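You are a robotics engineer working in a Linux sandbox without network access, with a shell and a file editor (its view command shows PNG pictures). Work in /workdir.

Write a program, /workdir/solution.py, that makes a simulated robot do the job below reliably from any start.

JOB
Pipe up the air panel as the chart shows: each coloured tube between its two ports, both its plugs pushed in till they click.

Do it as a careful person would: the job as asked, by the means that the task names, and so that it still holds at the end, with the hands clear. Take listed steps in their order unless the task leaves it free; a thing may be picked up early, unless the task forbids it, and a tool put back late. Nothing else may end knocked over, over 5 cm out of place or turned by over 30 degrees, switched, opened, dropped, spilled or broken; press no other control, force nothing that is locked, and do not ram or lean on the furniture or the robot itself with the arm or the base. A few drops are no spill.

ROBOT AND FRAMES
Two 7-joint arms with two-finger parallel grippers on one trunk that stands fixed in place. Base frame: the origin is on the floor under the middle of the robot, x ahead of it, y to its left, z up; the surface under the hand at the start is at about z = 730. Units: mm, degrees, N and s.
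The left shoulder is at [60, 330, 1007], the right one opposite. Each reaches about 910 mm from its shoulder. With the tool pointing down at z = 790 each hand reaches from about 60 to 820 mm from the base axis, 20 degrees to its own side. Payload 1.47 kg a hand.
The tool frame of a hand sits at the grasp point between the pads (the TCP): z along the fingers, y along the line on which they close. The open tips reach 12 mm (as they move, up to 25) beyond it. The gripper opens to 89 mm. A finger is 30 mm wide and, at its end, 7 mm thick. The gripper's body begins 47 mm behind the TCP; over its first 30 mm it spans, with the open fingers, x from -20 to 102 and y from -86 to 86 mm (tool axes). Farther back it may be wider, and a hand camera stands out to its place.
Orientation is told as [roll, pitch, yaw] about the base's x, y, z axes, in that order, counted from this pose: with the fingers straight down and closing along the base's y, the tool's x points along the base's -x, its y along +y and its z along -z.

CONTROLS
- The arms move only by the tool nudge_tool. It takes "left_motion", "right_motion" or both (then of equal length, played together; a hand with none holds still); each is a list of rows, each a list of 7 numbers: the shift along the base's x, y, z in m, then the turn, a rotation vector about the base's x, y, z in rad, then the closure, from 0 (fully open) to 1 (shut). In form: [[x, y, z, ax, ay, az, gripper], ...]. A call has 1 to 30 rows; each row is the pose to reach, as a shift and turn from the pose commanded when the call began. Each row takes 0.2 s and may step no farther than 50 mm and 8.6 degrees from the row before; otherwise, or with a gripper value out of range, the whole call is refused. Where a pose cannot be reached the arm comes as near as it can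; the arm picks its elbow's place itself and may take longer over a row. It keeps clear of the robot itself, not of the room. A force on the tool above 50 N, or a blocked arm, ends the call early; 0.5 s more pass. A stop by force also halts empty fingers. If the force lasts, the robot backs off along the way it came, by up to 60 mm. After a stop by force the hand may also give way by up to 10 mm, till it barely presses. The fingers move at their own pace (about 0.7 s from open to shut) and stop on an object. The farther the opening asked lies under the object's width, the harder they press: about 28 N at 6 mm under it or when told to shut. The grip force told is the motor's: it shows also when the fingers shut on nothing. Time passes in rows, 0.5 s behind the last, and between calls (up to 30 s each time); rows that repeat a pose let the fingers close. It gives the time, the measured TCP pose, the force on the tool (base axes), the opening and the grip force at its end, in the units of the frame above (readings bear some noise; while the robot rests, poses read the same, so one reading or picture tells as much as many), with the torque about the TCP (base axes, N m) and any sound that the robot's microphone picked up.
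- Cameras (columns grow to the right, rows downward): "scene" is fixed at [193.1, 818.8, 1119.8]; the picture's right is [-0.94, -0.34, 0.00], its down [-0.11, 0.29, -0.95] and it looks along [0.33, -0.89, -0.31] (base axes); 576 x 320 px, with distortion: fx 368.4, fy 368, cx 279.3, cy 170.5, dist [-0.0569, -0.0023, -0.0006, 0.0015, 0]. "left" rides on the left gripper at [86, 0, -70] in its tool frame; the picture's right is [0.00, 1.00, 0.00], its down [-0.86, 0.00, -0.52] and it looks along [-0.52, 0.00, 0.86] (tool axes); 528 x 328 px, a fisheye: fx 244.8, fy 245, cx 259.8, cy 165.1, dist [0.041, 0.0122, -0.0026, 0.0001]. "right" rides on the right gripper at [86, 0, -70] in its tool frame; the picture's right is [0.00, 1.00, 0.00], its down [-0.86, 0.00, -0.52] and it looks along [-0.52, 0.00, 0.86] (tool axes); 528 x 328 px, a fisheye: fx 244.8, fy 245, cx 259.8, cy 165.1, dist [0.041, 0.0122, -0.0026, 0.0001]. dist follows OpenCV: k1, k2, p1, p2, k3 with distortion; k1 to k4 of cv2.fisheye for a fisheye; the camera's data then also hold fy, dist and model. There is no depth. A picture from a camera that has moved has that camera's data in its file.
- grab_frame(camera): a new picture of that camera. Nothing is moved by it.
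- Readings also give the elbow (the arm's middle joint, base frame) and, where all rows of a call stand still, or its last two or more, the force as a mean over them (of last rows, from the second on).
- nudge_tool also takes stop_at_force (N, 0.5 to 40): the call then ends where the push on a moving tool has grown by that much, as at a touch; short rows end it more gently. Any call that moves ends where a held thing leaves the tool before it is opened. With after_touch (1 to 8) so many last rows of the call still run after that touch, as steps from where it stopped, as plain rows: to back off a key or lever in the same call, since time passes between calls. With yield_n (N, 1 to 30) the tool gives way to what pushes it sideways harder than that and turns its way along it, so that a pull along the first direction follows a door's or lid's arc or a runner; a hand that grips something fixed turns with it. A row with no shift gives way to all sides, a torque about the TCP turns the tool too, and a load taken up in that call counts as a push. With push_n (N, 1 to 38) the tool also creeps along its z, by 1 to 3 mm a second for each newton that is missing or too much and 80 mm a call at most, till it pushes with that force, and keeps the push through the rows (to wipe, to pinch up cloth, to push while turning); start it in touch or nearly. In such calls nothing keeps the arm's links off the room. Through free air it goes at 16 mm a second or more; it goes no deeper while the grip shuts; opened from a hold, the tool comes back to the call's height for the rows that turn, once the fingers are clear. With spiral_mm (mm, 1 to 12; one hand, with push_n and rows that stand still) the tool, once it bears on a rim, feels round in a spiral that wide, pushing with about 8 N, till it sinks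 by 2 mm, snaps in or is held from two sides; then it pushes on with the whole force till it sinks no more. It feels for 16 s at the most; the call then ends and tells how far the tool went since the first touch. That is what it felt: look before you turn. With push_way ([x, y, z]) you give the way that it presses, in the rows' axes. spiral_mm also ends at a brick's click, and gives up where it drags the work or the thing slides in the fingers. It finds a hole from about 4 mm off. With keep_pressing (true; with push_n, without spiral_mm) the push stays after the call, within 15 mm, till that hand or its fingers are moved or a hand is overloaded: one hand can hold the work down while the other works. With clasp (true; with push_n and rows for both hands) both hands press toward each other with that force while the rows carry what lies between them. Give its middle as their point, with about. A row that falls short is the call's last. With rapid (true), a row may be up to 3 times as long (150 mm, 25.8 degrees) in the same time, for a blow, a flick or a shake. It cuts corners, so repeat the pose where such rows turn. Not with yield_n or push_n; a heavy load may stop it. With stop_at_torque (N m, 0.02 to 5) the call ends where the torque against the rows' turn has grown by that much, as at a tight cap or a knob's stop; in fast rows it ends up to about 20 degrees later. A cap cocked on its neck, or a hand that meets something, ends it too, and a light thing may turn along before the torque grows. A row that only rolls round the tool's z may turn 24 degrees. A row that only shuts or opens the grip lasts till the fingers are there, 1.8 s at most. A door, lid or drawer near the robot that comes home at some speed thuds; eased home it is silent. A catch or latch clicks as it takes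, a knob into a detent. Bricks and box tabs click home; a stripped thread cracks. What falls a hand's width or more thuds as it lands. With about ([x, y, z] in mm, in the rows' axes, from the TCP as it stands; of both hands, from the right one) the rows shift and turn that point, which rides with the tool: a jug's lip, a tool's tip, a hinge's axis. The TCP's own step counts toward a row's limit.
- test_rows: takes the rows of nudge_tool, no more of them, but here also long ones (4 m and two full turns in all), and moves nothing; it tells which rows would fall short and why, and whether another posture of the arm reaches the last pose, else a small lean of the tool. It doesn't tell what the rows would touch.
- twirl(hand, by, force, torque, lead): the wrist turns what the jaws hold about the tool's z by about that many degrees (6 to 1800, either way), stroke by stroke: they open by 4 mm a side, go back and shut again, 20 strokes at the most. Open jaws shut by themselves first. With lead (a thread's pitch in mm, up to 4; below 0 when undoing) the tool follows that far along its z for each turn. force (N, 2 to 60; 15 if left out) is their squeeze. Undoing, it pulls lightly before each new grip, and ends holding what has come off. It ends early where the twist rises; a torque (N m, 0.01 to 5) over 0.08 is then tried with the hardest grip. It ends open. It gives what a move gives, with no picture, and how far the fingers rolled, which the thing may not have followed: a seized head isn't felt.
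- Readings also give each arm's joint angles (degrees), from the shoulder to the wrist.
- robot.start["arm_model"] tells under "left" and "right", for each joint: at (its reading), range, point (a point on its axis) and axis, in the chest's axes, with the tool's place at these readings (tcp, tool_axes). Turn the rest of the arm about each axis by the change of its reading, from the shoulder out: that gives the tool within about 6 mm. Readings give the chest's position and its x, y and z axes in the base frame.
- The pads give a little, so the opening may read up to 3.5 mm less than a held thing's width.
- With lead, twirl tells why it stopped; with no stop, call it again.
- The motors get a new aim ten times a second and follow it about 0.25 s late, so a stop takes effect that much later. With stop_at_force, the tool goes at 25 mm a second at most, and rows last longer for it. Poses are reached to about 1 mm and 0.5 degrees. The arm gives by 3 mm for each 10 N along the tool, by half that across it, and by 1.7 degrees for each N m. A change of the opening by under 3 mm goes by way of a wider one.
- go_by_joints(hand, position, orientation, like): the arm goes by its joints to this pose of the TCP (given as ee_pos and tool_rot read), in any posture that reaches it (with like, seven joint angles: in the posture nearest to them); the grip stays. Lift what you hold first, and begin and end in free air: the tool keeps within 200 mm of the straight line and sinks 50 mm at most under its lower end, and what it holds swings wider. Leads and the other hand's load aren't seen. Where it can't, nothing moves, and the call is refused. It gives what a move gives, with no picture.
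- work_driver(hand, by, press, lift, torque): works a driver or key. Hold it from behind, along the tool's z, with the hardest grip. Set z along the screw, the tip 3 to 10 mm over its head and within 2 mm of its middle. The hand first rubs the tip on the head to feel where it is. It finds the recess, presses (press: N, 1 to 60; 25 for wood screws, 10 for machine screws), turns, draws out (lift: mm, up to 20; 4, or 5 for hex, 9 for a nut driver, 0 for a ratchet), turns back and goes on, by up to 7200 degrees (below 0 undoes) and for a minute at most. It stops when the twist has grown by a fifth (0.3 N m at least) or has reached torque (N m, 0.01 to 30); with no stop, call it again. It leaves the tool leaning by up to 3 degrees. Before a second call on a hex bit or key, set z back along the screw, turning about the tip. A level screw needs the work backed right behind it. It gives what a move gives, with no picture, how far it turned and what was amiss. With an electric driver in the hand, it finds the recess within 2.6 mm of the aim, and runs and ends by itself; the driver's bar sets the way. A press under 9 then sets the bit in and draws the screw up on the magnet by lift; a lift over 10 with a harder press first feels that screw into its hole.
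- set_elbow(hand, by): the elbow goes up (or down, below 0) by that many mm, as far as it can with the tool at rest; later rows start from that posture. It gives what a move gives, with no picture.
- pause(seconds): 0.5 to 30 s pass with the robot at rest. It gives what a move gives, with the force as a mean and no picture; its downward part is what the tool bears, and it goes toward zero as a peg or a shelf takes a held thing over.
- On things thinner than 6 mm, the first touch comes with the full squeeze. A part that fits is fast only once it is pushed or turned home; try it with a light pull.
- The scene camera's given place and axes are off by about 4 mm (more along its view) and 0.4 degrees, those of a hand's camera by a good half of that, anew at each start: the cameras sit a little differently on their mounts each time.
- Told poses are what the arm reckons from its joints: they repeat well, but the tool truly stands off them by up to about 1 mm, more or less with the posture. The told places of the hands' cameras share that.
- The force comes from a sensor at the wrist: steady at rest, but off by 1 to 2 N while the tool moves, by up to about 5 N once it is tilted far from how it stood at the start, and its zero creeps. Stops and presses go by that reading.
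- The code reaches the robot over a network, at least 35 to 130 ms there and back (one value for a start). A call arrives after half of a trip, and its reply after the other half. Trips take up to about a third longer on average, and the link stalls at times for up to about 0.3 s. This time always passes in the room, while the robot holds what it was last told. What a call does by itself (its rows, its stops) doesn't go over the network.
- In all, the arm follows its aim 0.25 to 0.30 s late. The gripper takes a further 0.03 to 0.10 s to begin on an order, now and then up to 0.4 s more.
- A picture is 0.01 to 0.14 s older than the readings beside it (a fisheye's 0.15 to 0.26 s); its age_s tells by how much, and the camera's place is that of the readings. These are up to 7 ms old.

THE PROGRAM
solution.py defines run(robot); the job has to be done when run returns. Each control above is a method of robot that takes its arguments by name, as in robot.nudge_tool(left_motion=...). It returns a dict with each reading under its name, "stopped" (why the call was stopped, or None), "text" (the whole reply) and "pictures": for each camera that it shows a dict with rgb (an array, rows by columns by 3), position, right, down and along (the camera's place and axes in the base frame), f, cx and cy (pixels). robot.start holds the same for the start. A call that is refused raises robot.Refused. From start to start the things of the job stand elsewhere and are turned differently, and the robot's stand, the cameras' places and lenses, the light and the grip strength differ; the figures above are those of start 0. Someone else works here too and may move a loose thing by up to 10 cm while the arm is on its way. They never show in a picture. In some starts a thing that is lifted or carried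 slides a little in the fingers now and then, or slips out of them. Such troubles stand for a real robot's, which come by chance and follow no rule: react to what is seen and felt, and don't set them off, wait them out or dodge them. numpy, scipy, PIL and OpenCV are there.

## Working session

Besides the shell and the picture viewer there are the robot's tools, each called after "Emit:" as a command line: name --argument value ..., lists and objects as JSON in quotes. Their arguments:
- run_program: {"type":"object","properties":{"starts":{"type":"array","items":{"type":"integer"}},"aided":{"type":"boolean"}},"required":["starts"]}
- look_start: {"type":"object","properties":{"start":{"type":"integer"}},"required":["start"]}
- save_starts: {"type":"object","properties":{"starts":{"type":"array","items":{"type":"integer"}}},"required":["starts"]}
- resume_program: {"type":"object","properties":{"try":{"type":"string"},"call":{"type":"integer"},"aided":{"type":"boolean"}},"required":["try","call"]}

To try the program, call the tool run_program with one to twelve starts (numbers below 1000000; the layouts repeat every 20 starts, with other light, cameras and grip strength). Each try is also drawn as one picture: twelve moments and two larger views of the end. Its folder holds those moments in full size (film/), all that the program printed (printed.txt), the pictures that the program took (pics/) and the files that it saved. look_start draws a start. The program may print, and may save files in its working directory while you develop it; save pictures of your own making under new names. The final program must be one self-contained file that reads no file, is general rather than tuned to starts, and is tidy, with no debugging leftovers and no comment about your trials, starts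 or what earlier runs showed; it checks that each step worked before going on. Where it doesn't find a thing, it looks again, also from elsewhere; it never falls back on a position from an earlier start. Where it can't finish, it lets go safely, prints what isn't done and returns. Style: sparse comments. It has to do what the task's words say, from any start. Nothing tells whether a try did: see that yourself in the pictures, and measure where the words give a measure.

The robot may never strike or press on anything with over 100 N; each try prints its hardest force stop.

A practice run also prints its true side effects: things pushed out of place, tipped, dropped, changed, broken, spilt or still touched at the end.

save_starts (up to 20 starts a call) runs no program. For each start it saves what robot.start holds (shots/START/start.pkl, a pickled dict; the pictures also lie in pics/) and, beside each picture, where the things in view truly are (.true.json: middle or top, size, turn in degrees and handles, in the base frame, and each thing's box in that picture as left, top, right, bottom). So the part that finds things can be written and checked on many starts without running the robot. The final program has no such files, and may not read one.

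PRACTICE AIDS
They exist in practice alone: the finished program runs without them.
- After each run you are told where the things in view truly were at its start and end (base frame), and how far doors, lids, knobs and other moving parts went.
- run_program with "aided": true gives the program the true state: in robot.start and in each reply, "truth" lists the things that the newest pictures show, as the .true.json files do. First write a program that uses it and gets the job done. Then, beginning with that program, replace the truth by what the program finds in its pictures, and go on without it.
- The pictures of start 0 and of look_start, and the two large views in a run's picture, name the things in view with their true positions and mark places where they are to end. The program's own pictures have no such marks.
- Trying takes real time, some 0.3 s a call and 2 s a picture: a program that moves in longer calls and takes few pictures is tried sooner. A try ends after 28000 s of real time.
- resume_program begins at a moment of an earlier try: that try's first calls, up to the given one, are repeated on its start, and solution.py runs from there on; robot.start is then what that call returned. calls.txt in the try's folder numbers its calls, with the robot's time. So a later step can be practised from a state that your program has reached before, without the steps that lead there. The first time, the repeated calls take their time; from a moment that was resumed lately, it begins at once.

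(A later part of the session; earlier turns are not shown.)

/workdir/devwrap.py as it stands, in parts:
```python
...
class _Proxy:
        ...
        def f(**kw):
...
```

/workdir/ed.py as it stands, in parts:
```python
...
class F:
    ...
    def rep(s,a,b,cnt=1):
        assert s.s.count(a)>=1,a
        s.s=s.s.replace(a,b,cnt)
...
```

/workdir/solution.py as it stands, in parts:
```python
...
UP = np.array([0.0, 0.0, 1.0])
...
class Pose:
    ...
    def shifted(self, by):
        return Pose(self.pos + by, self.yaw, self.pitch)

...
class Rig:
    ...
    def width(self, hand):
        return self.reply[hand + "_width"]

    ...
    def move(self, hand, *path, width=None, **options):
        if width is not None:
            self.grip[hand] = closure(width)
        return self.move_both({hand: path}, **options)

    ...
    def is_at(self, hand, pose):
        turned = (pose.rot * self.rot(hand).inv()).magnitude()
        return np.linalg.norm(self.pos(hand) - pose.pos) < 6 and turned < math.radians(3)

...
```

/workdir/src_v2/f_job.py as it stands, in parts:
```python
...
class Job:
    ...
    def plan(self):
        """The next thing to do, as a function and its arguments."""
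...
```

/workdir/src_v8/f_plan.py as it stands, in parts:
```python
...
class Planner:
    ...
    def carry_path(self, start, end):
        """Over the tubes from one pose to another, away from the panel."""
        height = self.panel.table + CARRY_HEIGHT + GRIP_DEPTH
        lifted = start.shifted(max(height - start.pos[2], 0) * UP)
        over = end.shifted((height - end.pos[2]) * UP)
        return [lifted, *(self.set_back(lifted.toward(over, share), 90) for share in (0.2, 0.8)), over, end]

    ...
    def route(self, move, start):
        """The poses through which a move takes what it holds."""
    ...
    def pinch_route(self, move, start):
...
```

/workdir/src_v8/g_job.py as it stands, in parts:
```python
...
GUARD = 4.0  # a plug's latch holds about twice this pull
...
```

```bash
cd /workdir && cat src/a_head.py src/e_rig.py src/f_plan.py
```

```text
"""Pipes up the air panel: reads the chart, then plugs each tube into its two ports."""
import copy
import functools
import itertools
import math
from dataclasses import dataclass, field, replace

import cv2
import numpy as np
from scipy import ndimage
from scipy.optimize import least_squares
from scipy.spatial import cKDTree
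from scipy.spatial.transform import Rotation

HANDS = ("left", "right")
SIDE = {"left": 1, "right": -1}
SHOULDER = {"left": np.array([60.0, 330.0, 1007.0]), "right": np.array([60.0, -330.0, 1007.0])}
UP = np.array([0.0, 0.0, 1.0])
MOUNT = np.array([86.0, 0.0, -70.0])
MOUNT_AXES = np.array([[0, 1, 0], [-0.8562, 0, -0.5166], [-0.5166, 0, 0.8562]])
TABLE = 730.0

# The panel's ports from left to right: offset along its face, and their common height.
PORT_NAMES = ("OUT", "kicker A", "kicker B", "P", "1", "2", "3", "4", "lift A", "lift B")
PORT_OFFSETS = np.array([330.0, 245.0, 140.0, 45.0, 0.0, -40.0, -80.0, -120.0, -190.0, -320.0])
PORT_HEIGHT = 45.0
TABLE_DEPTH = 310.0  # so far before the face there is surely table

# Chroma of each tube colour against the grey table; black has none.
CHROMA = {"red": (0.85, 0.48), "yellow": (0.21, 0.78), "green": (-0.6, 0.11), "blue": (-0.3, -0.72)}
COLOURS = (*CHROMA, "black")


def unit(angle):
    return np.array([math.cos(math.radians(angle)), math.sin(math.radians(angle)), 0.0])


def bearing(way):
    return math.degrees(math.atan2(way[1], way[0]))


def wrap(angle):
    return (angle + 180) % 360 - 180


def turn(yaw=0.0, pitch=0.0):
    return Rotation.from_euler("xyz", [0, pitch, yaw], degrees=True)


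def ramp(x, zero, one):
    return np.clip((x - zero) / (one - zero), 0, 1)


# ---------------------------------------------------------------- the robot

@dataclass
class Pose:
    """Of a TCP; the yaw counts whole turns, and a pitch below 0 leans the fingers forward."""
    pos: np.ndarray
    yaw: float = 0.0
    pitch: float = 0.0

    @property
    def rot(self):
        return turn(self.yaw, self.pitch)

    def shifted(self, by):
        return Pose(self.pos + by, self.yaw, self.pitch)

    def toward(self, other, share):
        return Pose(self.pos + share * (other.pos - self.pos), self.yaw + share * (other.yaw - self.yaw),
                    self.pitch + share * (other.pitch - self.pitch))


def closure(width):
    return float(np.clip(1 - width / 89.0, 0, 1))


def spare_reach(hand, pose):
    """Roughly how much farther the arm could stretch at a pose."""
    back = pose.rot.apply(UP)
    wrist = pose.pos + 247 * back - SHOULDER[hand]
    return 636 - math.hypot(wrist @ back, np.linalg.norm(np.cross(wrist, back)) - 76)


class Rig:
    """The arms and their cameras."""

    def __init__(self, robot):
        self.robot, self.reply = robot, robot.start
        self.yaw = dict.fromkeys(HANDS, 0.0)
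        self.grip = dict.fromkeys(HANDS, 0.0)
        self.mounts = {hand: (MOUNT, MOUNT_AXES) for hand in HANDS}
        self.clear, self.white = {}, {}
        self.heard = ""

    def pos(self, hand):
        return np.array(self.reply[hand + "_ee_pos"], float)

    def rot(self, hand):
        return Rotation.from_euler("xyz", self.reply[hand + "_tool_rot"], degrees=True)

    def pose(self, hand):
        _, pitch, yaw = self.reply[hand + "_tool_rot"]
        self.yaw[hand] += wrap(yaw - self.yaw[hand])
        return Pose(self.pos(hand), self.yaw[hand], pitch)

    def force(self, hand):
        return np.array(self.reply[hand + "_wrist_force"], float)

    def width(self, hand):
        return self.reply[hand + "_width"]

    def steps(self, hand, path, stride, swing):
        poses, last = [], self.pose(hand)
        for pose in path:
            angle = abs(pose.yaw - last.yaw) + abs(pose.pitch - last.pitch)
            count = max(1, math.ceil(np.linalg.norm(pose.pos - last.pos) / stride), math.ceil(angle / swing))
            poses += [last.toward(pose, (k + 1) / count) for k in range(count)]
            last = pose
        return poses

    def rows(self, hand, poses):
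        pos, back = self.pos(hand), self.rot(hand).inv()
        return [[*((p.pos - pos) / 1000).tolist(), *(p.rot * back).as_rotvec().tolist(), self.grip[hand]]
                for p in poses]

    def call(self, **arguments):
        try:
            self.reply = self.robot.nudge_tool(**arguments)
        except self.robot.Refused:
            return False
        self.heard += self.reply.get("heard") or ""
        for hand in HANDS:
            self.pose(hand)
        return not self.reply["stopped"]

    def move_both(self, paths, stride=40.0, **options):
        """Moves hands through poses; False if the move was stopped or a hand fell short."""
        for _ in range(6):
            poses = {hand: self.steps(hand, path, stride, 7.0) for hand, path in paths.items()}
            count = max(map(len, poses.values())) + 1
            poses = {hand: p + p[-1:] * (count - len(p)) for hand, p in poses.items()}
            rows = {hand + "_motion": self.rows(hand, p[:min(30, count)]) for hand, p in poses.items()}
            if not self.call(**rows, **options):
                return False
            if not all(self.is_at(hand, p[min(30, count) - 1]) for hand, p in poses.items()):
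                return False
            if count <= 30:
                return True
            paths = {hand: p[30:] for hand, p in poses.items()}
        return False

    def move(self, hand, *path, width=None, **options):
        if width is not None:
            self.grip[hand] = closure(width)
        return self.move_both({hand: path}, **options)

    def nudge(self, hand, by, count=1, hold=1, **options):
        """Shifts the commanded pose, which under a load is not the measured one."""
        rows = [[*(by * min((k + 1) / count, 1) / 1000).tolist(), 0.0, 0.0, 0.0, self.grip[hand]]
                for k in range(count + hold)]
        return self.call(**{hand + "_motion": rows}, **options)

    def set_grip(self, hand, width):
        self.grip[hand] = closure(width)
        return self.nudge(hand, np.zeros(3), hold=2)

    def is_at(self, hand, pose):
        turned = (pose.rot * self.rot(hand).inv()).magnitude()
        return np.linalg.norm(self.pos(hand) - pose.pos) < 6 and turned < math.radians(3)

    def can_reach(self, hand, path):
        if any(spare_reach(hand, pose) < -10 for pose in path):
            return False
        rows = self.rows(hand, self.steps(hand, path, 400.0, 60.0))
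        try:
            return "every row is in reach" in self.robot.test_rows(**{hand + "_motion": rows})["text"]
        except self.robot.Refused:
            return False

    def set_posture(self, hand, pose, like):
        """Goes to a pose with the joints as near to some angles as may be."""
        try:
            self.reply = self.robot.go_by_joints(hand=hand, position=pose.pos.tolist(),
                                                 orientation=[0.0, pose.pitch, pose.yaw], like=like)
            self.yaw[hand] = 0.0
        except self.robot.Refused:
            self.move(hand, pose)

    def snap(self, hand):
        return View(self.robot.grab_frame(camera=hand)["pictures"][hand], hand, self.pos(hand))

    def prepare(self, view):
        view.mount(*self.mounts[view.hand])
        if self.grip[view.hand] == 0:
            view.clear = self.clear[view.hand]
        view.develop(self.white[view.hand])
        return view

    def look(self, hand):
        return self.prepare(self.snap(hand))

    def calibrate(self, views):
        """Learns each camera's place, blind parts and colour cast from pictures with open fingers."""
        for hand in HANDS:
            own = [v for v in views if v.hand == hand]
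            self.mounts[hand], self.clear[hand] = (find_mount(own), MOUNT_AXES), find_clear(own)
            for view in own:
                view.clear = self.clear[hand]
            self.white[hand] = np.median([c for c in (v.table_colour() for v in own) if c is not None], 0)
        for view in views:
            self.prepare(view)


# ---------------------------------------------------------------- planning

GRIP_AT = -6.0  # where along a plug the fingers take it
GRIP_DEPTH = 20.0  # a held plug's axis lies so far beyond the TCP
FINGER_LENGTH = 25.0
NARROW = 22.0  # finger opening among the tubes
SHOVE = 12.0  # as a last resort the fingers push other tubes aside by so much
CARRY_HEIGHT = 68.0
STANDOFF = 24.0  # of a plug's tip from the face, where it is lined up
TRAVEL = TIP - SHOULDER_AT
LEAN = -45.0  # of the hand from which a tube hangs
HANG = 491.0  # from that hand down to the far plug's tip


@dataclass
class Move:
    """One grip: on a plug, or on its tube a lead behind it; a landing is where the far plug is laid first."""
    hand: str
    plug: Plug
    grasp: Pose
    end: Pose
    port: int = None
    landing: Plug = None
    lead: float = 0.0


def footprint(points, pose):
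    """How far points lie outside what the narrow fingers sweep on their way down to a pose."""
    q = (points - pose.pos) @ np.array([unit(pose.yaw), unit(pose.yaw + 90), UP]).T
    half = NARROW / 2 + np.interp(q[:, 2] + FINGER_LENGTH, [14, 18, 40, 55], [7, 13, 13, 30])
    return np.maximum(np.abs(q[:, 0]) - 15, np.abs(q[:, 1]) - half)


def crowding(room):
    """The cost of a grip with so much room round the fingers."""
    return 9 * max(11 - room, 0) + (1500 - 100 * room if room < 1.5 else 0)


def cheapest(pairs, count, stride=1):
    return sorted(pairs, key=lambda pair: pair[0])[:count * stride:stride]


class Planner:
    """What is known of the work, and which move brings it on.

    The tubes lie woven through each other. So a tube is lifted by one plug till it hangs free and is laid
    down again on top of the rest; the held plug goes into its port, and the other one follows with the next
    move. A plug that the fingers cannot get at is first drawn into the open by its tube.
    """

    def __init__(self, panel, wiring):
        self.panel, self.wiring = panel, wiring
        self.seated, self.loose, self.tubes = set(), {}, {}
        self.setbacks = []

    # ---- poses and paths

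    def seat(self, colour, k):
        return Plug(colour, self.panel.port(k) - SHOULDER_AT * self.panel.inward, self.panel.yaw, score=1.0)

    def grasp_pose(self, plug, yaw):
        facing = math.cos(math.radians(yaw - plug.heading))
        pose = Pose(plug.at(GRIP_AT), yaw, -float(np.clip(plug.rise, -25, 25)) * facing)
        pose.pos = pose.pos + pose.rot.apply(GRIP_DEPTH * UP)
        lowest = pose.pos[2] + pose.rot.apply([[-15, 0, -FINGER_LENGTH], [15, 0, -FINGER_LENGTH]])[:, 2].min()
        return pose.shifted(max(self.panel.table + 1.2 - lowest, 0) * UP)

    def on_table(self, place, yaw, height=BODY_RADIUS + GRIP_DEPTH):
        return Pose(np.r_[place[:2], self.panel.table + height], yaw)

    def port_pose(self, k, gap):
        return Pose(self.panel.place(gap + TIP - GRIP_AT, PORT_OFFSETS[k], PORT_HEIGHT + GRIP_DEPTH), self.panel.yaw)

    def set_back(self, pose, gap):
        return pose.shifted(min(self.panel.gap(pose.pos) - gap, 0) * self.panel.inward)

    def slackened(self, pose):
        """A little nearer the panel, which eases any plugged-in tube that has caught on the hand."""
        return pose.shifted(np.clip(self.panel.gap(pose.pos) - 75, 0, 45) * self.panel.inward)

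    def carry_path(self, start, end):
        """Over the tubes from one pose to another, away from the panel."""
        height = self.panel.table + CARRY_HEIGHT + GRIP_DEPTH
        lifted = start.shifted(max(height - start.pos[2], 0) * UP)
        over = end.shifted((height - end.pos[2]) * UP)
        return [lifted, *(self.set_back(lifted.toward(over, share), 90) for share in (0.2, 0.8)), over, end]

    def touch_pose(self, landing):
        return Pose(np.r_[landing.at(50)[:2], self.panel.table + HANG], landing.heading, LEAN)

    def route(self, move, start):
        """The poses through which a move takes what it holds."""
        if move.lead:
            return self.pinch_route(move, start)
        if move.landing is None:
            return self.carry_path(start, move.end)
        touch = self.touch_pose(move.landing)
        lift = [start.shifted(70 * UP)]
        middle = self.set_back(start, 120).pos
        outward = (middle - SHOULDER[move.hand]) * [1, 1, 0]
        for height, lean in ((190, 0), (310, 0.3), (420, 0.65), (HANG + 35, 1)):
            pose = Pose(np.r_[middle[:2], self.panel.table + height], 0.5 * bearing(outward), lean * LEAN)
            while spare_reach(move.hand, pose) < 25:
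                pose = pose.shifted(-0.03 * outward)
            lift.append(pose)
        drawn = Pose(touch.pos - 170 * (unit(touch.yaw) + UP), touch.yaw, LEAN / 3)
        return [*lift, touch.shifted(35 * UP), touch, *self.carry_path(drawn, move.end)]

    def pinch_route(self, move, start):
        height = move.lead + 60
        if self.anchor(move.plug.colour) is not None:
            height = min(height, max(330 - move.lead, 60))
        behind = unit(move.landing.heading)
        top = move.end.shifted(height * UP + max(height - 50, 20) * behind)
        glide = [top.shifted(-30 * UP), move.end.shifted(8 * UP), move.end]
        return [self.set_back(start.shifted(height * UP), 70), top, *glide]

    def path(self, move):
        path = [move.grasp.shifted(70 * UP), move.grasp, *self.route(move, move.grasp)]
        return path if move.port is None else [*path, self.port_pose(move.port, -TRAVEL - 6)]

    def loop(self, colour):
        """Where a tube will run once both its plugs are in."""
        a, b = PORT_OFFSETS[list(self.wiring[colour])]
        bulge = 0.5 * math.sqrt(max(400 ** 2 - 1.2 * (a - b) ** 2, 0))
        return np.array([self.panel.place(36 + 4 * bulge * t * (1 - t), a + (b - a) * t * t * (3 - 2 * t))
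                         for t in np.linspace(0, 1, 80)])

    # ---- what is in the way

    def others(self, *colours):
        return np.concatenate([np.zeros((1, 3))] + [t.points() for c, t in self.tubes.items() if c not in colours])

    def room(self, plug, pose, lead=0.0, without=None):
        points = np.concatenate([self.others(plug.colour, without), self.tubes[plug.colour].points(plug, lead)])
        return footprint(points, pose).min()

    def is_open(self, hand, pose):
        """Whether a hand can stand at a pose: in reach, and clear of the panel."""
        if spare_reach(hand, pose) < 0 or not -75 < pose.yaw * SIDE[hand] < 215:
            return False
        fingers = pose.pos + pose.rot.apply([[x, y, -FINGER_LENGTH] for x in (-15, 15) for y in (-18, 18)])
        body = pose.pos + pose.rot.apply([[x, y, 50] for x in (20, -105) for y in (-55, 55)])
        return self.panel.gap(fingers).min() > 16 and self.panel.gap(body).min() > -8

    def is_enclosed(self, place):
        """Whether a place lies within the loop of a finished tube, which could catch round the fingers."""
        loops = [t.run[:, :2] for colour, t in self.tubes.items() if self.seated.issuperset(self.wiring[colour])]
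        return any(cv2.pointPolygonTest(loop.astype(np.float32), place[:2].tolist(), False) > 0 for loop in loops)

    def troubles(self, colour, place):
        return sum(c == colour and np.linalg.norm((at - place)[:2]) < 25 for c, at in self.setbacks)

    # ---- choosing

    def anchor(self, colour):
        """The tail of a tube's plug that is already in."""
        return next((self.seat(colour, k).at(TAIL) for k in self.wiring[colour] if k in self.seated), None)

    def ports_for(self, plug):
        """A plug's port and the tube's other one, such that the tube keeps its bend and gets no twist."""
        ports = self.wiring[plug.colour]
        if self.anchor(plug.colour) is not None:
            return ports if ports[1] in self.seated else ports[::-1]
        return ports[::self.tubes[plug.colour].side(plug)]

    def takers(self, k):
        return [hand for hand in HANDS if spare_reach(hand, self.port_pose(k, -TRAVEL - 6)) > 0]

    def sites(self, colour, k, anchor):
        """Places from which a plug can be taken to its port, each with a cost for how crowded it is."""
        things, takers = cKDTree(self.others(colour)[:, :2]), self.takers(k)
        side = 1 if k == self.wiring[colour][0] else -1
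        sites = []
        for gap, offset, swing in itertools.product(range(90, 271, 20), range(-480, 481, 15), (0, 40, 80)):
            site = Plug(colour, self.panel.place(gap, offset, BODY_RADIUS), self.panel.yaw + side * swing)
            if site.centre[0] < 330 or self.panel.gap(site.at(-70)) > TABLE_DEPTH:
                continue
            if anchor is not None:
                apart = site.centre - anchor
                if apart @ self.panel.leftward * side < 80 + 1.5 * swing or np.linalg.norm(apart) > 330:
                    continue
            pose = self.on_table(site.centre, site.heading)
            if not any(spare_reach(hand, pose) > 40 and site.heading * SIDE[hand] > -50 for hand in takers):
                continue
            room = things.query([site.at(s)[:2] for s in (-35, -10, 15)])[0].min()
            cost = 8 * max(50 - room, 0) + 0.2 * abs(offset - PORT_OFFSETS[k]) + 0.3 * swing + 0.1 * gap
            sites.append((cost, site))
        return cheapest(sites, len(sites))

    def plug_moves(self, plug, sites):
        """Moves by the plug itself: to its port, or to a place from where it gets there."""
        colour, anchor = plug.colour, self.anchor(plug.colour)
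        k, other = self.ports_for(plug)
        side = 1 if k == self.wiring[colour][0] else -1
        heading = wrap(plug.heading)
        untwisted = self.tubes[colour].winding(plug) + 180 * side
        if abs(heading) > 110 and heading * untwisted < 0 and anchor is not None:
            heading -= math.copysign(360, heading)
        for hand, flip in itertools.product(HANDS, (0, 180, -180)):
            grasp = self.grasp_pose(plug, heading + flip)
            room = self.room(plug, grasp)
            if room < -SHOVE / 2 or not self.is_open(hand, grasp):
                continue
            cost = 350 * self.troubles(colour, grasp.pos) + 0.5 * abs(grasp.yaw) + crowding(room)
            cost += max(60 - spare_reach(hand, grasp), 0)
            if not flip and hand in self.takers(k):
                end = self.port_pose(k, STANDOFF)
                if anchor is not None:
                    yield cost, Move(hand, plug, grasp, end, k)
                    continue
                landings = ((extra, site) for extra, site in sites(colour, other, k)
                            if self.is_open(hand, self.touch_pose(site)))
                for extra, landing in itertools.islice(landings, 0, 12, 4):
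                    yield cost + extra, Move(hand, plug, grasp, end, k, landing)
                continue
            relays = []
            for extra, site in sites(colour, k, None if anchor is None else other):
                end, far = self.on_table(site.centre, site.heading + flip), np.linalg.norm(site.centre - plug.centre)
                landing = None
                if anchor is None and far > 130:
                    landing = replace(site, centre=site.centre - 110 * side * self.panel.leftward)
                    if flip or site.heading != self.panel.yaw or not self.is_open(hand, self.touch_pose(landing)):
                        continue
                if self.is_open(hand, end):
                    relays.append((cost + extra + 500, Move(hand, plug, grasp, end, None, landing)))
                if len(relays) == 12:
                    break
            yield from relays[::4]

    def pinch_moves(self, plug, sites):
        """Moves that draw a plug into the open by its tube."""
        colour, anchor = plug.colour, self.anchor(plug.colour)
        k, other = self.ports_for(plug)
        run = self.tubes[colour].run_from(plug)
        for hand, flip in itertools.product(HANDS, (0, 180)):
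            pinches = []
            for i in range(9, 100, 4):
                lead, heading = STEP * i, bearing(run[i - 4] - run[i + 4]) + flip
                yaw = 70 * SIDE[hand] + wrap(heading - 70 * SIDE[hand])
                grasp = self.on_table(run[i], yaw, FINGER_LENGTH + 0.5)
                if run[i, 2] > self.panel.table + 16 or self.panel.gap(run[i]) > TABLE_DEPTH - 5:
                    continue
                room = self.room(plug, grasp, lead)
                if room > -SHOVE and self.is_open(hand, grasp):
                    cost = 350 * self.troubles(colour, grasp.pos) + 0.5 * abs(yaw) + crowding(room)
                    pinches.append((cost + abs(lead - 50) + 400 * self.is_enclosed(grasp.pos), grasp, lead))
            for cost, grasp, lead in cheapest(pinches, 2, 2):
                draws = []
                for extra, site in sites(colour, k, None if anchor is None else other):
                    end = self.on_table(site.at(TAIL - lead), site.heading + flip * SIDE[hand], FINGER_LENGTH + 3)
                    far = np.linalg.norm(site.centre - plug.centre)
                    if far < 30 or self.panel.gap(end.pos) > TABLE_DEPTH or not self.is_open(hand, end):
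                        continue
                    move = Move(hand, plug, grasp, end, None, site, lead)
                    top = self.pinch_route(move, grasp)[1].pos - FINGER_LENGTH * UP
                    if anchor is None or max(np.linalg.norm([top, end.pos] - anchor, axis=1)) < 390 - lead:
                        draws.append((cost + extra + 0.3 * far + 700, move))
                    if len(draws) == 40:
                        break
                yield from cheapest(draws, 2, 5)

    def is_blocked(self, plug, without):
        grasp = self.grasp_pose(plug, wrap(plug.heading))
        return self.room(plug, grasp, without=without) < 1.5 or not any(self.is_open(h, grasp) for h in HANDS)

    def hindrance(self, colour):
        """How much a tube, once it is in, would lie in the way of those that are still to do."""
        if self.anchor(colour) is not None:
            return -700
        loop, cost = cKDTree(self.loop(colour)[:, :2]), 0
        for other, plugs in self.loose.items():
            if other == colour or not plugs or loop.query(self.tubes[other].points()[:, :2])[0].min() > 25:
                continue
            covered = [loop.query(p.at(GRIP_AT)[:2])[0] < 38 or self.is_blocked(p, colour) for p in plugs]
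            cost += 120 + 60 * sum(covered)
            if all(covered):
                run, rest = self.tubes[other].run, cKDTree(self.others(colour, other)[:, :2])
                bare = np.minimum(loop.query(run[:, :2])[0], rest.query(run[:, :2])[0]) > 27
                bare &= (self.panel.gap(run) > 50) & (self.panel.gap(run) < TABLE_DEPTH)
                cost += 300 + 1200 * ramp(STEP * bare.sum(), 160, 40)
        return cost

    def moves(self):
        """Every move that might bring the work on, best first."""
        @functools.cache
        def sites(colour, k, anchored):
            return self.sites(colour, k, None if anchored is None else self.seat(colour, anchored).at(TAIL))

        rated = []
        for colour, tube in self.tubes.items():
            free = [end for end in tube.ends if end in self.loose[colour] or end.score == 0]
            base = self.hindrance(colour) if free else 0
            for plug in free:
                found = self.plug_moves(plug, sites) if plug.score else ()
                hold = 130 * tube.tangle(plug) ** 2
                rated += [(base + hold + cost, move) for cost, move in (*found, *self.pinch_moves(plug, sites))]
        return [move for _, move in cheapest(rated, 60)]
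```

```bash
cd /workdir && cat src/g_job.py src/z_run.py; sed -n 85,120p src_v7/f_plan.py; sed -n 140,180p src_v7/g_job.py
```

```text
# ---------------------------------------------------------------- the job

GUARD = 4.0  # a plug's latch holds about twice this pull
LEAST_PLUG, MOST_PLUG = 11.0, 14.5  # finger opening on a plug's body
GIVE = 0.45  # of the arm behind a plug, in mm for each newton
ELBOW_OUT = [-122, 62, 135, 146, -48, 85, -130]
MOST_MOVES = 45


class Job:
    def __init__(self, robot):
        self.rig = Rig(robot)
        self.panel = self.plan = self.survey = None
        self.tried, self.tugged = [], set()

    # ---- looking

    def park(self):
        """Takes both hands out of the way, and undoes the drift of their elbows."""
        poses = {hand: Pose(np.array([370.0, 380.0 * SIDE[hand], 980.0]), 15 * SIDE[hand], -10) for hand in HANDS}
        self.rig.grip = dict.fromkeys(HANDS, 0.0)
        self.rig.move_both({hand: [pose] for hand, pose in poses.items()})
        for hand, pose in poses.items():
            if np.abs(np.array(self.rig.reply[hand + "_joint angles"]) - ELBOW_OUT).max() > 20:
                self.rig.set_posture(hand, pose, ELBOW_OUT)

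    def look_round(self, shift=0.0):
        """Four pictures of the table before the panel."""
        outer = {h: Pose(self.panel.place(150 + shift, 320 * SIDE[h] + shift, 270), 0, 20) for h in HANDS}
        inner = {h: Pose(self.panel.place(230 - shift, 120 * SIDE[h] + shift, 240), 0, -10) for h in HANDS}
        views = []
        self.rig.grip = dict.fromkeys(HANDS, 0.0)
        for left, right in ((outer, inner), (inner, outer)):
            self.rig.move_both({"left": [left["left"]], "right": [right["right"]]})
            views += [self.rig.look(hand) for hand in HANDS]
        return views

    def locate_panel(self):
        rig = self.rig
        self.park()
        views = [View(rig.robot.start["pictures"][h], h, rig.robot.start[h + "_ee_pos"]) for h in HANDS]
        views += [rig.snap(hand) for hand in HANDS]
        for x, y, pitch in ((400, 50, -35), (330, -50, -25), (420, 150, -20)):
            rig.move_both({h: [Pose(np.array([x, y + 200.0 * SIDE[h], 900.0]), 0, pitch)] for h in HANDS})
            views += [rig.snap(hand) for hand in HANDS]
            rig.calibrate(views)
            found = adjust(find_panel(views), views, rig.mounts)
            if found:
                self.panel = found[0]
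                views += self.look_round()
                rig.calibrate(views)
                self.panel, rig.mounts = adjust(self.panel, views, rig.mounts) or found
                return True
        return False

    def read_wiring(self):
        for hand, gap, offset, height in (("left", 70, 60, 235), ("right", 70, -40, 235), ("left", 30, 160, 260),
                                          ("right", 140, -120, 220), ("left", 140, 0, 260)):
            self.park()
            self.rig.move(hand, Pose(self.panel.place(gap, offset, height), 0, -48))
            wiring = read_chart(self.rig.look(hand), self.panel)
            if wiring:
                return wiring
        return None

    def take_stock(self, shift):
        """Finds every loose plug and the run of each tube, from more places if a plug is missing."""
        plan, views, corner = self.plan, [], self.panel.origin[:2]
        for more in (0.0, 30.0, -30.0):
            views += self.look_round(shift + more)
            self.survey = Survey(views, self.panel, corner + [-400, -640], corner + [10, 620])
            plan.tubes, missing = {}, 0
            for colour, ports in plan.wiring.items():
                ends = [plan.seat(colour, k) for k in ports if k in plan.seated]
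                plan.loose[colour] = self.survey.plugs(colour, 2 - len(ends), [end.centre for end in ends])
                ends += plan.loose[colour]
                missing += 2 - len(ends)
                if ends:
                    plan.tubes[colour] = self.survey.tube(ends)
            if not missing:
                break
        unfinished = [tube for colour, tube in plan.tubes.items() if not plan.seated.issuperset(plan.wiring[colour])]
        for a, b in itertools.combinations(unfinished, 2):
            find_crossings(views, a, b)
        self.park()

    def look_closely(self, hand, plug, yaw):
        """The plug's pose from near by, or None if it is no longer there."""
        hover = self.plan.grasp_pose(plug, yaw).shifted(75 * UP)
        aside = self.plan.set_back(hover.shifted(15 * UP + 45 * unit(yaw) + 60 * unit(yaw + 90 * SIDE[hand])), 30)
        aside.pitch = 12
        views = []
        for path in ([aside.shifted(50 * UP), aside], [hover]):
            self.rig.move(hand, *path, width=89)
            views.append(self.rig.look(hand))
        seen = fit_plug(views, plug.colour, plug.centre, self.panel.table, [plug.heading, plug.heading + 180])
        if seen is None or seen.score < 0.5 or np.linalg.norm(seen.centre - plug.centre) > 12:
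            return None
        return seen if abs(wrap(seen.heading - plug.heading)) < 25 else None

    def sight(self, hand, held, k):
        """From one picture: the held plug's pose in the hand, the port's place, and the camera's in the hand."""
        rig = self.rig
        view = rig.look(hand)
        rot, tcp = rig.rot(hand), rig.pos(hand)
        port = self.panel.port(k)
        ring = find_ring(view, self.panel, port, 5.0)
        if ring is not None:
            ray = (ring - view.pos) / np.linalg.norm(ring - view.pos)
            port = view.pos + ray * ((port - view.pos) @ ray)
        view.pos, view.axes = rot.inv().apply(view.pos - tcp), rot.inv().apply(view.axes)
        return fit_held(view, held), port, view.pos

    # ---- handling

    def close_on(self, hand, grasp, least, most):
        """Comes down with narrow fingers and shuts them; gives whether they hold a thing of some width."""
        rig = self.rig
        rig.move(hand, grasp.shifted(62 * UP), width=NARROW)
        if not rig.is_at(hand, grasp.shifted(62 * UP)):
            return False
        rig.move(hand, grasp, stop_at_force=GUARD)
        if np.linalg.norm(rig.pos(hand) - grasp.pos) > 3.5:
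            return False
        rig.set_grip(hand, 0)
        return least < rig.width(hand) < most

    def pick(self, move):
        """Takes a plug; gives its pose in the hand's own upright axes, or None."""
        rig, hand, plug = self.rig, move.hand, move.plug
        seen = self.look_closely(hand, plug, move.grasp.yaw)
        if seen is None:
            return None
        grasp = self.plan.grasp_pose(seen, move.grasp.yaw + wrap(seen.heading - plug.heading))
        if not self.close_on(hand, grasp, LEAST_PLUG, MOST_PLUG):
            return None
        back = rig.rot(hand).inv()
        centre, axis = back.apply(seen.centre - rig.pos(hand)), back.apply(seen.axis)
        return Plug(plug.colour, centre * [1, 0, 1], 0, math.degrees(math.asin(axis[2])))

    def pinch(self, move):
        self.rig.move(move.hand, move.grasp.shifted(140 * UP))
        return self.close_on(move.hand, move.grasp, 1.5, 5.5)

    def carry(self, move):
        """Takes what is held to the move's end; False if it snags or slips out, or the arm falls short."""
        rig, hand = self.rig, move.hand
        least = 0.6 * rig.width(hand)
        for pose in self.plan.route(move, rig.pose(hand)):
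            rig.move(hand, pose, stop_at_force=GUARD)
            if not rig.is_at(hand, pose) or rig.width(hand) < least:
                return False
        return True

    def lay_down(self, hand):
        """Puts whatever is held on the table."""
        here = self.rig.pose(hand)
        if self.rig.width(hand) > 1.5:
            back = self.plan.set_back(here, 75)
            down = self.plan.on_table(self.plan.slackened(back).pos, here.yaw, 30)
            self.rig.move(hand, back, down, stop_at_force=GUARD + 2)

    def withdraw(self, hand):
        """Lets go and rises clear; a tube that clings to the fingers is given slack till it drops off."""
        rig, plan = self.rig, self.plan
        rig.set_grip(hand, NARROW + 2)
        for _ in range(4):
            here = rig.pose(hand)
            if rig.move(hand, here.shifted(max(self.panel.table + 150 - here.pos[2], 0) * UP), stop_at_force=GUARD):
                break
            self.tugged |= plan.seated
            rig.move(hand, plan.slackened(rig.pose(hand)), stop_at_force=GUARD)
        rig.move(hand, plan.on_table(plan.set_back(rig.pose(hand), 120).pos, 0, 210), width=89)

    def push_home(self, hand, tip, port, feel):
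        """Pushes a plug in from just before its port; gives whether it clicked, and how deep it went."""
        rig, inward = self.rig, self.panel.inward
        rig.heard = ""
        if feel:
            rig.nudge(hand, 4 * inward)
            rig.nudge(hand, np.zeros(3), push_n=18, push_way=inward.tolist(), spiral_mm=6)
        else:
            rig.nudge(hand, (5 + TRAVEL + 9) * inward, count=13, stop_at_force=15)
        depth = (rig.pos(hand) + rig.rot(hand).apply(tip) - port) @ inward
        if depth > 6 and "snap" not in rig.heard:
            rig.nudge(hand, 16 * inward, count=10, stop_at_force=22)
        return "snap" in rig.heard, depth

    def bed_in(self, hand):
        """Presses a plug to the bottom of its port and eases off, as the recoil of a stop may draw it back."""
        rig, inward = self.rig, self.panel.inward
        for push in (13, 2):
            rig.nudge(hand, GIVE * (push + rig.force(hand) @ inward) * inward, count=3, hold=2)

    def insert(self, hand, held, k):
        """Aims by eye; where a try meets the panel, that touch tells how far the tip truly stands ahead."""
        rig, inward, ahead = self.rig, self.panel.inward, None
        for attempt in range(4):
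            held, port, eye = self.sight(hand, held, k)
            if held is None or rig.width(hand) < LEAST_PLUG:
                return False
            tip = held.at(TIP)
            if ahead is not None:
                tip = eye + (tip - eye) * (ahead - eye[0]) / (tip - eye)[0]
            pitch = float(np.clip(held.rise - np.clip(held.rise, -2.5, 2.5), -15, 6))
            aim = Pose(port - 5 * inward, self.panel.yaw, pitch)
            aim.pos = aim.pos - aim.rot.apply(tip)
            rig.move(hand, aim, stride=10)
            rig.move(hand, aim)
            if rig.width(hand) < LEAST_PLUG:
                return False
            clicked, depth = self.push_home(hand, tip, port, feel=attempt > 1)
            if clicked:
                self.bed_in(hand)
                return True
            if depth < 6:
                ahead = tip[0] - depth
            rig.nudge(hand, -(max(depth, 0) + 8) * inward, count=4)
            rig.move(hand, self.plan.port_pose(k, STANDOFF), stride=10)
        return False

    def carry_out(self, move):
        held = self.pinch(move) if move.lead else self.pick(move)
        done = bool(held) and self.carry(move) and (move.port is None or self.insert(move.hand, held, move.port))
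        if held and not done:
            self.tugged |= self.plan.seated
            self.lay_down(move.hand)
        self.withdraw(move.hand)
        return done

    def try_seat(self, k):
        """Whether the plug in a port holds a light pull, or None if none is felt; a loose one is laid down."""
        rig, inward, grasp = self.rig, self.panel.inward, self.plan.port_pose(k, -3)
        hand, holds = max(HANDS, key=lambda h: spare_reach(h, grasp)), None
        rig.move(hand, self.plan.set_back(grasp, 60).shifted(120 * UP))
        if self.close_on(hand, grasp, LEAST_PLUG, MOST_PLUG):
            holds = not rig.nudge(hand, -17 * inward, count=28, stop_at_force=GUARD + 1.5)
            if holds:
                rig.nudge(hand, 24 * inward, count=14, stop_at_force=22)
                self.bed_in(hand)
            else:
                rig.move(hand, self.plan.port_pose(k, STANDOFF), stride=10)
                self.lay_down(hand)
        self.withdraw(hand)
        self.park()
        return holds

    def check_seats(self):
        """Tries each plug that a snag may have tugged or that does not look home; gives whether there was any."""
        plan, before = self.plan, len(self.tried)
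        for colour, ports in plan.wiring.items():
            for k in plan.seated.intersection(ports):
                seat = plan.seat(colour, k)
                seen = fit_plug(self.survey.views, colour, seat.centre, self.panel.table, [seat.heading])
                there = seen is not None and seen.score > 0.3 and np.linalg.norm(seen.centre - seat.centre) < 4
                home = there and self.panel.gap(seen.centre) < SHOULDER_AT + 1.5
                if k in self.tugged or not home and self.tried.count(k) < 2:
                    self.tried.append(k)
                    self.tugged.discard(k)
                    holds = self.try_seat(k)
                    if not (there if holds is None else holds):
                        plan.seated.remove(k)
        return len(self.tried) > before

    def next_move(self):
        return next((m for m in self.plan.moves() if self.rig.can_reach(m.hand, self.plan.path(m))), None)

    def work(self):
        if not self.locate_panel():
            print("Not done: the panel's ports were not found.")
            return
        wiring = self.read_wiring()
        if not wiring:
            print("Not done: the chart could not be read.")
            return
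        plan = self.plan = Planner(self.panel, wiring)
        colours = {k: colour for colour, ports in wiring.items() for k in ports}
        idle = 0
        for _ in range(MOST_MOVES):
            self.take_stock(shift=(0, 15, -15)[idle])
            move = self.next_move()
            if move is not None:
                idle = 0
                if self.carry_out(move) and move.port is not None:
                    plan.seated.add(move.port)
                else:
                    plan.setbacks.append((move.plug.colour, move.grasp.pos))
            elif not self.check_seats():
                idle += 1
                if idle == 3 or plan.seated == set(colours):
                    break
        for k in sorted(set(colours) - plan.seated):
            print(f"Not done: the {colours[k]} tube is not in port {PORT_NAMES[k]}.")


def run(robot):
    Job(robot).work()

    def touch_pose(self, landing):
        return Pose(np.r_[landing.at(50)[:2], self.panel.table + HANG], landing.heading, LEAN)

    def route(self, move, start):
        """A move's path in three parts: drawing the tube out, laying it down, and closing in on the end."""
        if move.lead:
            return self.pinch_route(move, start)
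        if move.landing is None:
            return self.carry_path(start, move.end), [], []
        touch = self.touch_pose(move.landing)
        lift = [start.shifted(70 * UP)]
        middle = self.set_back(start, 120).pos
        outward = (middle - SHOULDER[move.hand]) * [1, 1, 0]
        for height, lean in ((190, 0), (310, 0.3), (420, 0.65), (HANG + 35, 1)):
            pose = Pose(np.r_[middle[:2], self.panel.table + height], 0.5 * bearing(outward), lean * LEAN)
            while spare_reach(move.hand, pose) < 25:
                pose = pose.shifted(-0.03 * outward)
            lift.append(pose)
        drawn = Pose(touch.pos - 170 * (unit(touch.yaw) + UP), touch.yaw, LEAN / 3)
        *laying, end = self.carry_path(drawn, move.end)
        return [*lift, touch.shifted(35 * UP)], [touch, *laying], [end]

    def pinch_route(self, move, start):
        height = move.lead + 60
        if self.anchor(move.plug.colour) is not None:
            height = min(height, max(330 - move.lead, 60))
        behind = unit(move.landing.heading)
        top = move.end.shifted(height * UP + max(height - 50, 20) * behind)
        glide = [top.shifted(-30 * UP), move.end.shifted(8 * UP)]
        return [self.set_back(start.shifted(height * UP), 70), top], glide, [move.end]

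    def path(self, move):
        path = [move.grasp.shifted(70 * UP), move.grasp, *itertools.chain(*self.route(move, move.grasp))]
        return path if move.port is None else [*path, self.port_pose(move.port, -TRAVEL - 6)]

        centre, axis = back.apply(seen.centre - rig.pos(hand)), back.apply(seen.axis)
        return Plug(plug.colour, centre * [1, 0, 1], 0, math.degrees(math.asin(axis[2])))

    def pinch(self, move):
        self.rig.move(move.hand, move.grasp.shifted(140 * UP))
        return self.close_on(move.hand, move.grasp, 1.5, 5.5)

    def carry(self, move):
        """Takes what is held to the move's end; False if it snags or slips out, or the arm falls short."""
        rig, hand = self.rig, move.hand
        least = 0.6 * rig.width(hand)
        drawing, laying, closing = self.plan.route(move, rig.pose(hand))
        for pose in drawing:
            rig.move(hand, pose, stop_at_force=GUARD)
            if not rig.is_at(hand, pose) or rig.width(hand) < least:
                return False
        if laying:
            rig.move(hand, *laying, stride=20)
            if rig.width(hand) > least:
                rig.move(hand, *closing, stop_at_force=GUARD)
        return rig.is_at(hand, move.end) and rig.width(hand) > least

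    def lay_down(self, hand):
        """Puts whatever is held on the table."""
        here = self.rig.pose(hand)
        if self.rig.width(hand) > 1.5:
            back = self.plan.set_back(here, 75)
            self.rig.move(hand, back, self.plan.on_table(back.pos, here.yaw, 30), stop_at_force=GUARD + 2)

    def withdraw(self, hand):
        """Lets go and rises clear of the tubes and the panel."""
        rig = self.rig
        rig.set_grip(hand, NARROW + 2)
        here = rig.pose(hand)
        risen = here.shifted(max(self.panel.table + 150 - here.pos[2], 0) * UP)
        rig.move(hand, risen, stride=20)
        rig.move(hand, self.plan.on_table(self.plan.set_back(risen, 120).pos, 0, 210), width=89)

    def push_home(self, hand, tip, port, feel):
        """Pushes a plug in from just before its port; gives whether it clicked, and how deep it went."""
        rig, inward = self.rig, self.panel.inward
```

```bash
cd /workdir && cat > t23.py <<'EOF'
from ed import F
with F('src/f_plan.py') as f:
    f.rep('''        """The poses through which a move takes what it holds."""
        if move.lead:
            return self.pinch_route(move, start)
        if move.landing is None:
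            return self.carry_path(start, move.end)
''', '''        """A move's path in three parts: drawing the tube out, laying it down briskly, and closing in on the end."""
        if move.lead:
            return self.pinch_route(move, start), [], []
        if move.landing is None:
            return self.carry_path(start, move.end), [], []
''')
    f.rep('''        return [*lift, touch.shifted(35 * UP), touch, *self.carry_path(drawn, move.end)]
''', '''        *laying, end = self.carry_path(drawn, move.end)
        return [*lift, touch.shifted(35 * UP)], [touch, *laying], [end]
''')
    f.rep('''move.grasp, *self.route(move, move.grasp)]''', '''move.grasp, *itertools.chain(*self.route(move, move.grasp))]''')
with F('src/g_job.py') as f:
    f.rep('''        for pose in self.plan.route(move, rig.pose(hand)):
            rig.move(hand, pose, stop_at_force=GUARD)
            if not rig.is_at(hand, pose) or rig.width(hand) < least:
                return False
        return True
''', '''        drawing, laying, closing = self.plan.route(move, rig.pose(hand))
        for pose in drawing:
            rig.move(hand, pose, stop_at_force=GUARD)
            if not rig.is_at(hand, pose) or rig.width(hand) < least:
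                return False
        if laying:
            rig.move(hand, *laying, stride=20)
            if rig.width(hand) > least:
                rig.move(hand, *closing, stop_at_force=GUARD)
        return rig.is_at(hand, move.end) and rig.width(hand) > least
''')
EOF
PYTHONPATH=. python t23.py && diff -r src_v7 src; ./build.sh final; rm -rf src_v9; cp -r src src_v9; cp solution.py sol_v9.py; awk 'length>120' solution.py | wc -l; python -m pyflakes solution.py 2>&1 | head
```

```text
diff -r src_v7/f_plan.py src/f_plan.py
78a79,82
>     def slackened(self, pose):
>         """A little nearer the panel, which eases any plugged-in tube that has caught on the hand."""
>         return pose.shifted(np.clip(self.panel.gap(pose.pos) - 75, 0, 45) * self.panel.inward)
> 
90c94
<         """A move's path in three parts: drawing the tube out, laying it down, and closing in on the end."""
---
>         """A move's path in three parts: drawing the tube out, laying it down briskly, and closing in on the end."""
92c96
<             return self.pinch_route(move, start)
---
>             return self.pinch_route(move, start), [], []
114,115c118,119
<         glide = [top.shifted(-30 * UP), move.end.shifted(8 * UP)]
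<         return [self.set_back(start.shifted(height * UP), 70), top], glide, [move.end]
---
>         glide = [top.shifted(-30 * UP), move.end.shifted(8 * UP), move.end]
>         return [self.set_back(start.shifted(height * UP), 70), top, *glide]
144a149,153
>     def is_enclosed(self, place):
>         """Whether a place lies within the loop of a finished tube, which could catch round the fingers."""
>         loops = [t.run[:, :2] for colour, t in self.tubes.items() if self.seated.issuperset(self.wiring[colour])]
>         return any(cv2.pointPolygonTest(loop.astype(np.float32), place[:2].tolist(), False) > 0 for loop in loops)
> 
241c250
<                     pinches.append((cost + abs(lead - 50), grasp, lead))
---
>                     pinches.append((cost + abs(lead - 50) + 400 * self.is_enclosed(grasp.pos), grasp, lead))
250c259
<                     top = self.pinch_route(move, grasp)[0][-1].pos - FINGER_LENGTH * UP
---
>                     top = self.pinch_route(move, grasp)[1].pos - FINGER_LENGTH * UP
diff -r src_v7/g_job.py src/g_job.py
16c16
<         self.tried = []
---
>         self.tried, self.tugged = [], set()
167c167,168
<             self.rig.move(hand, back, self.plan.on_table(back.pos, here.yaw, 30), stop_at_force=GUARD + 2)
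---
>             down = self.plan.on_table(self.plan.slackened(back).pos, here.yaw, 30)
>             self.rig.move(hand, back, down, stop_at_force=GUARD + 2)
170,171c171,172
<         """Lets go and rises clear of the tubes and the panel."""
<         rig = self.rig
---
>         """Lets go and rises clear; a tube that clings to the fingers is given slack till it drops off."""
>         rig, plan = self.rig, self.plan
173,176c174,180
<         here = rig.pose(hand)
<         risen = here.shifted(max(self.panel.table + 150 - here.pos[2], 0) * UP)
<         rig.move(hand, risen, stride=20)
<         rig.move(hand, self.plan.on_table(self.plan.set_back(risen, 120).pos, 0, 210), width=89)
---
>         for _ in range(4):
>             here = rig.pose(hand)
>             if rig.move(hand, here.shifted(max(self.panel.table + 150 - here.pos[2], 0) * UP), stop_at_force=GUARD):
>                 break
>             self.tugged |= plan.seated
>             rig.move(hand, plan.slackened(rig.pose(hand)), stop_at_force=GUARD)
>         rig.move(hand, plan.on_table(plan.set_back(rig.pose(hand), 120).pos, 0, 210), width=89)
228a233
>             self.tugged |= self.plan.seated
251c256
<         """Tries each plug that stands out of its port or is not seen there; gives whether there was any."""
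---
>         """Tries each plug that a snag may have tugged or that does not look home; gives whether there was any."""
258c263,264
<                 if self.tried.count(k) < 2 and not (there and self.panel.gap(seen.centre) < SHOULDER_AT + 1.5):
---
>                 home = there and self.panel.gap(seen.centre) < SHOULDER_AT + 1.5
>                 if k in self.tugged or not home and self.tried.count(k) < 2:
259a266
>                     self.tugged.discard(k)
1360 solution.py
0
python3.13: No module named pyflakes
```

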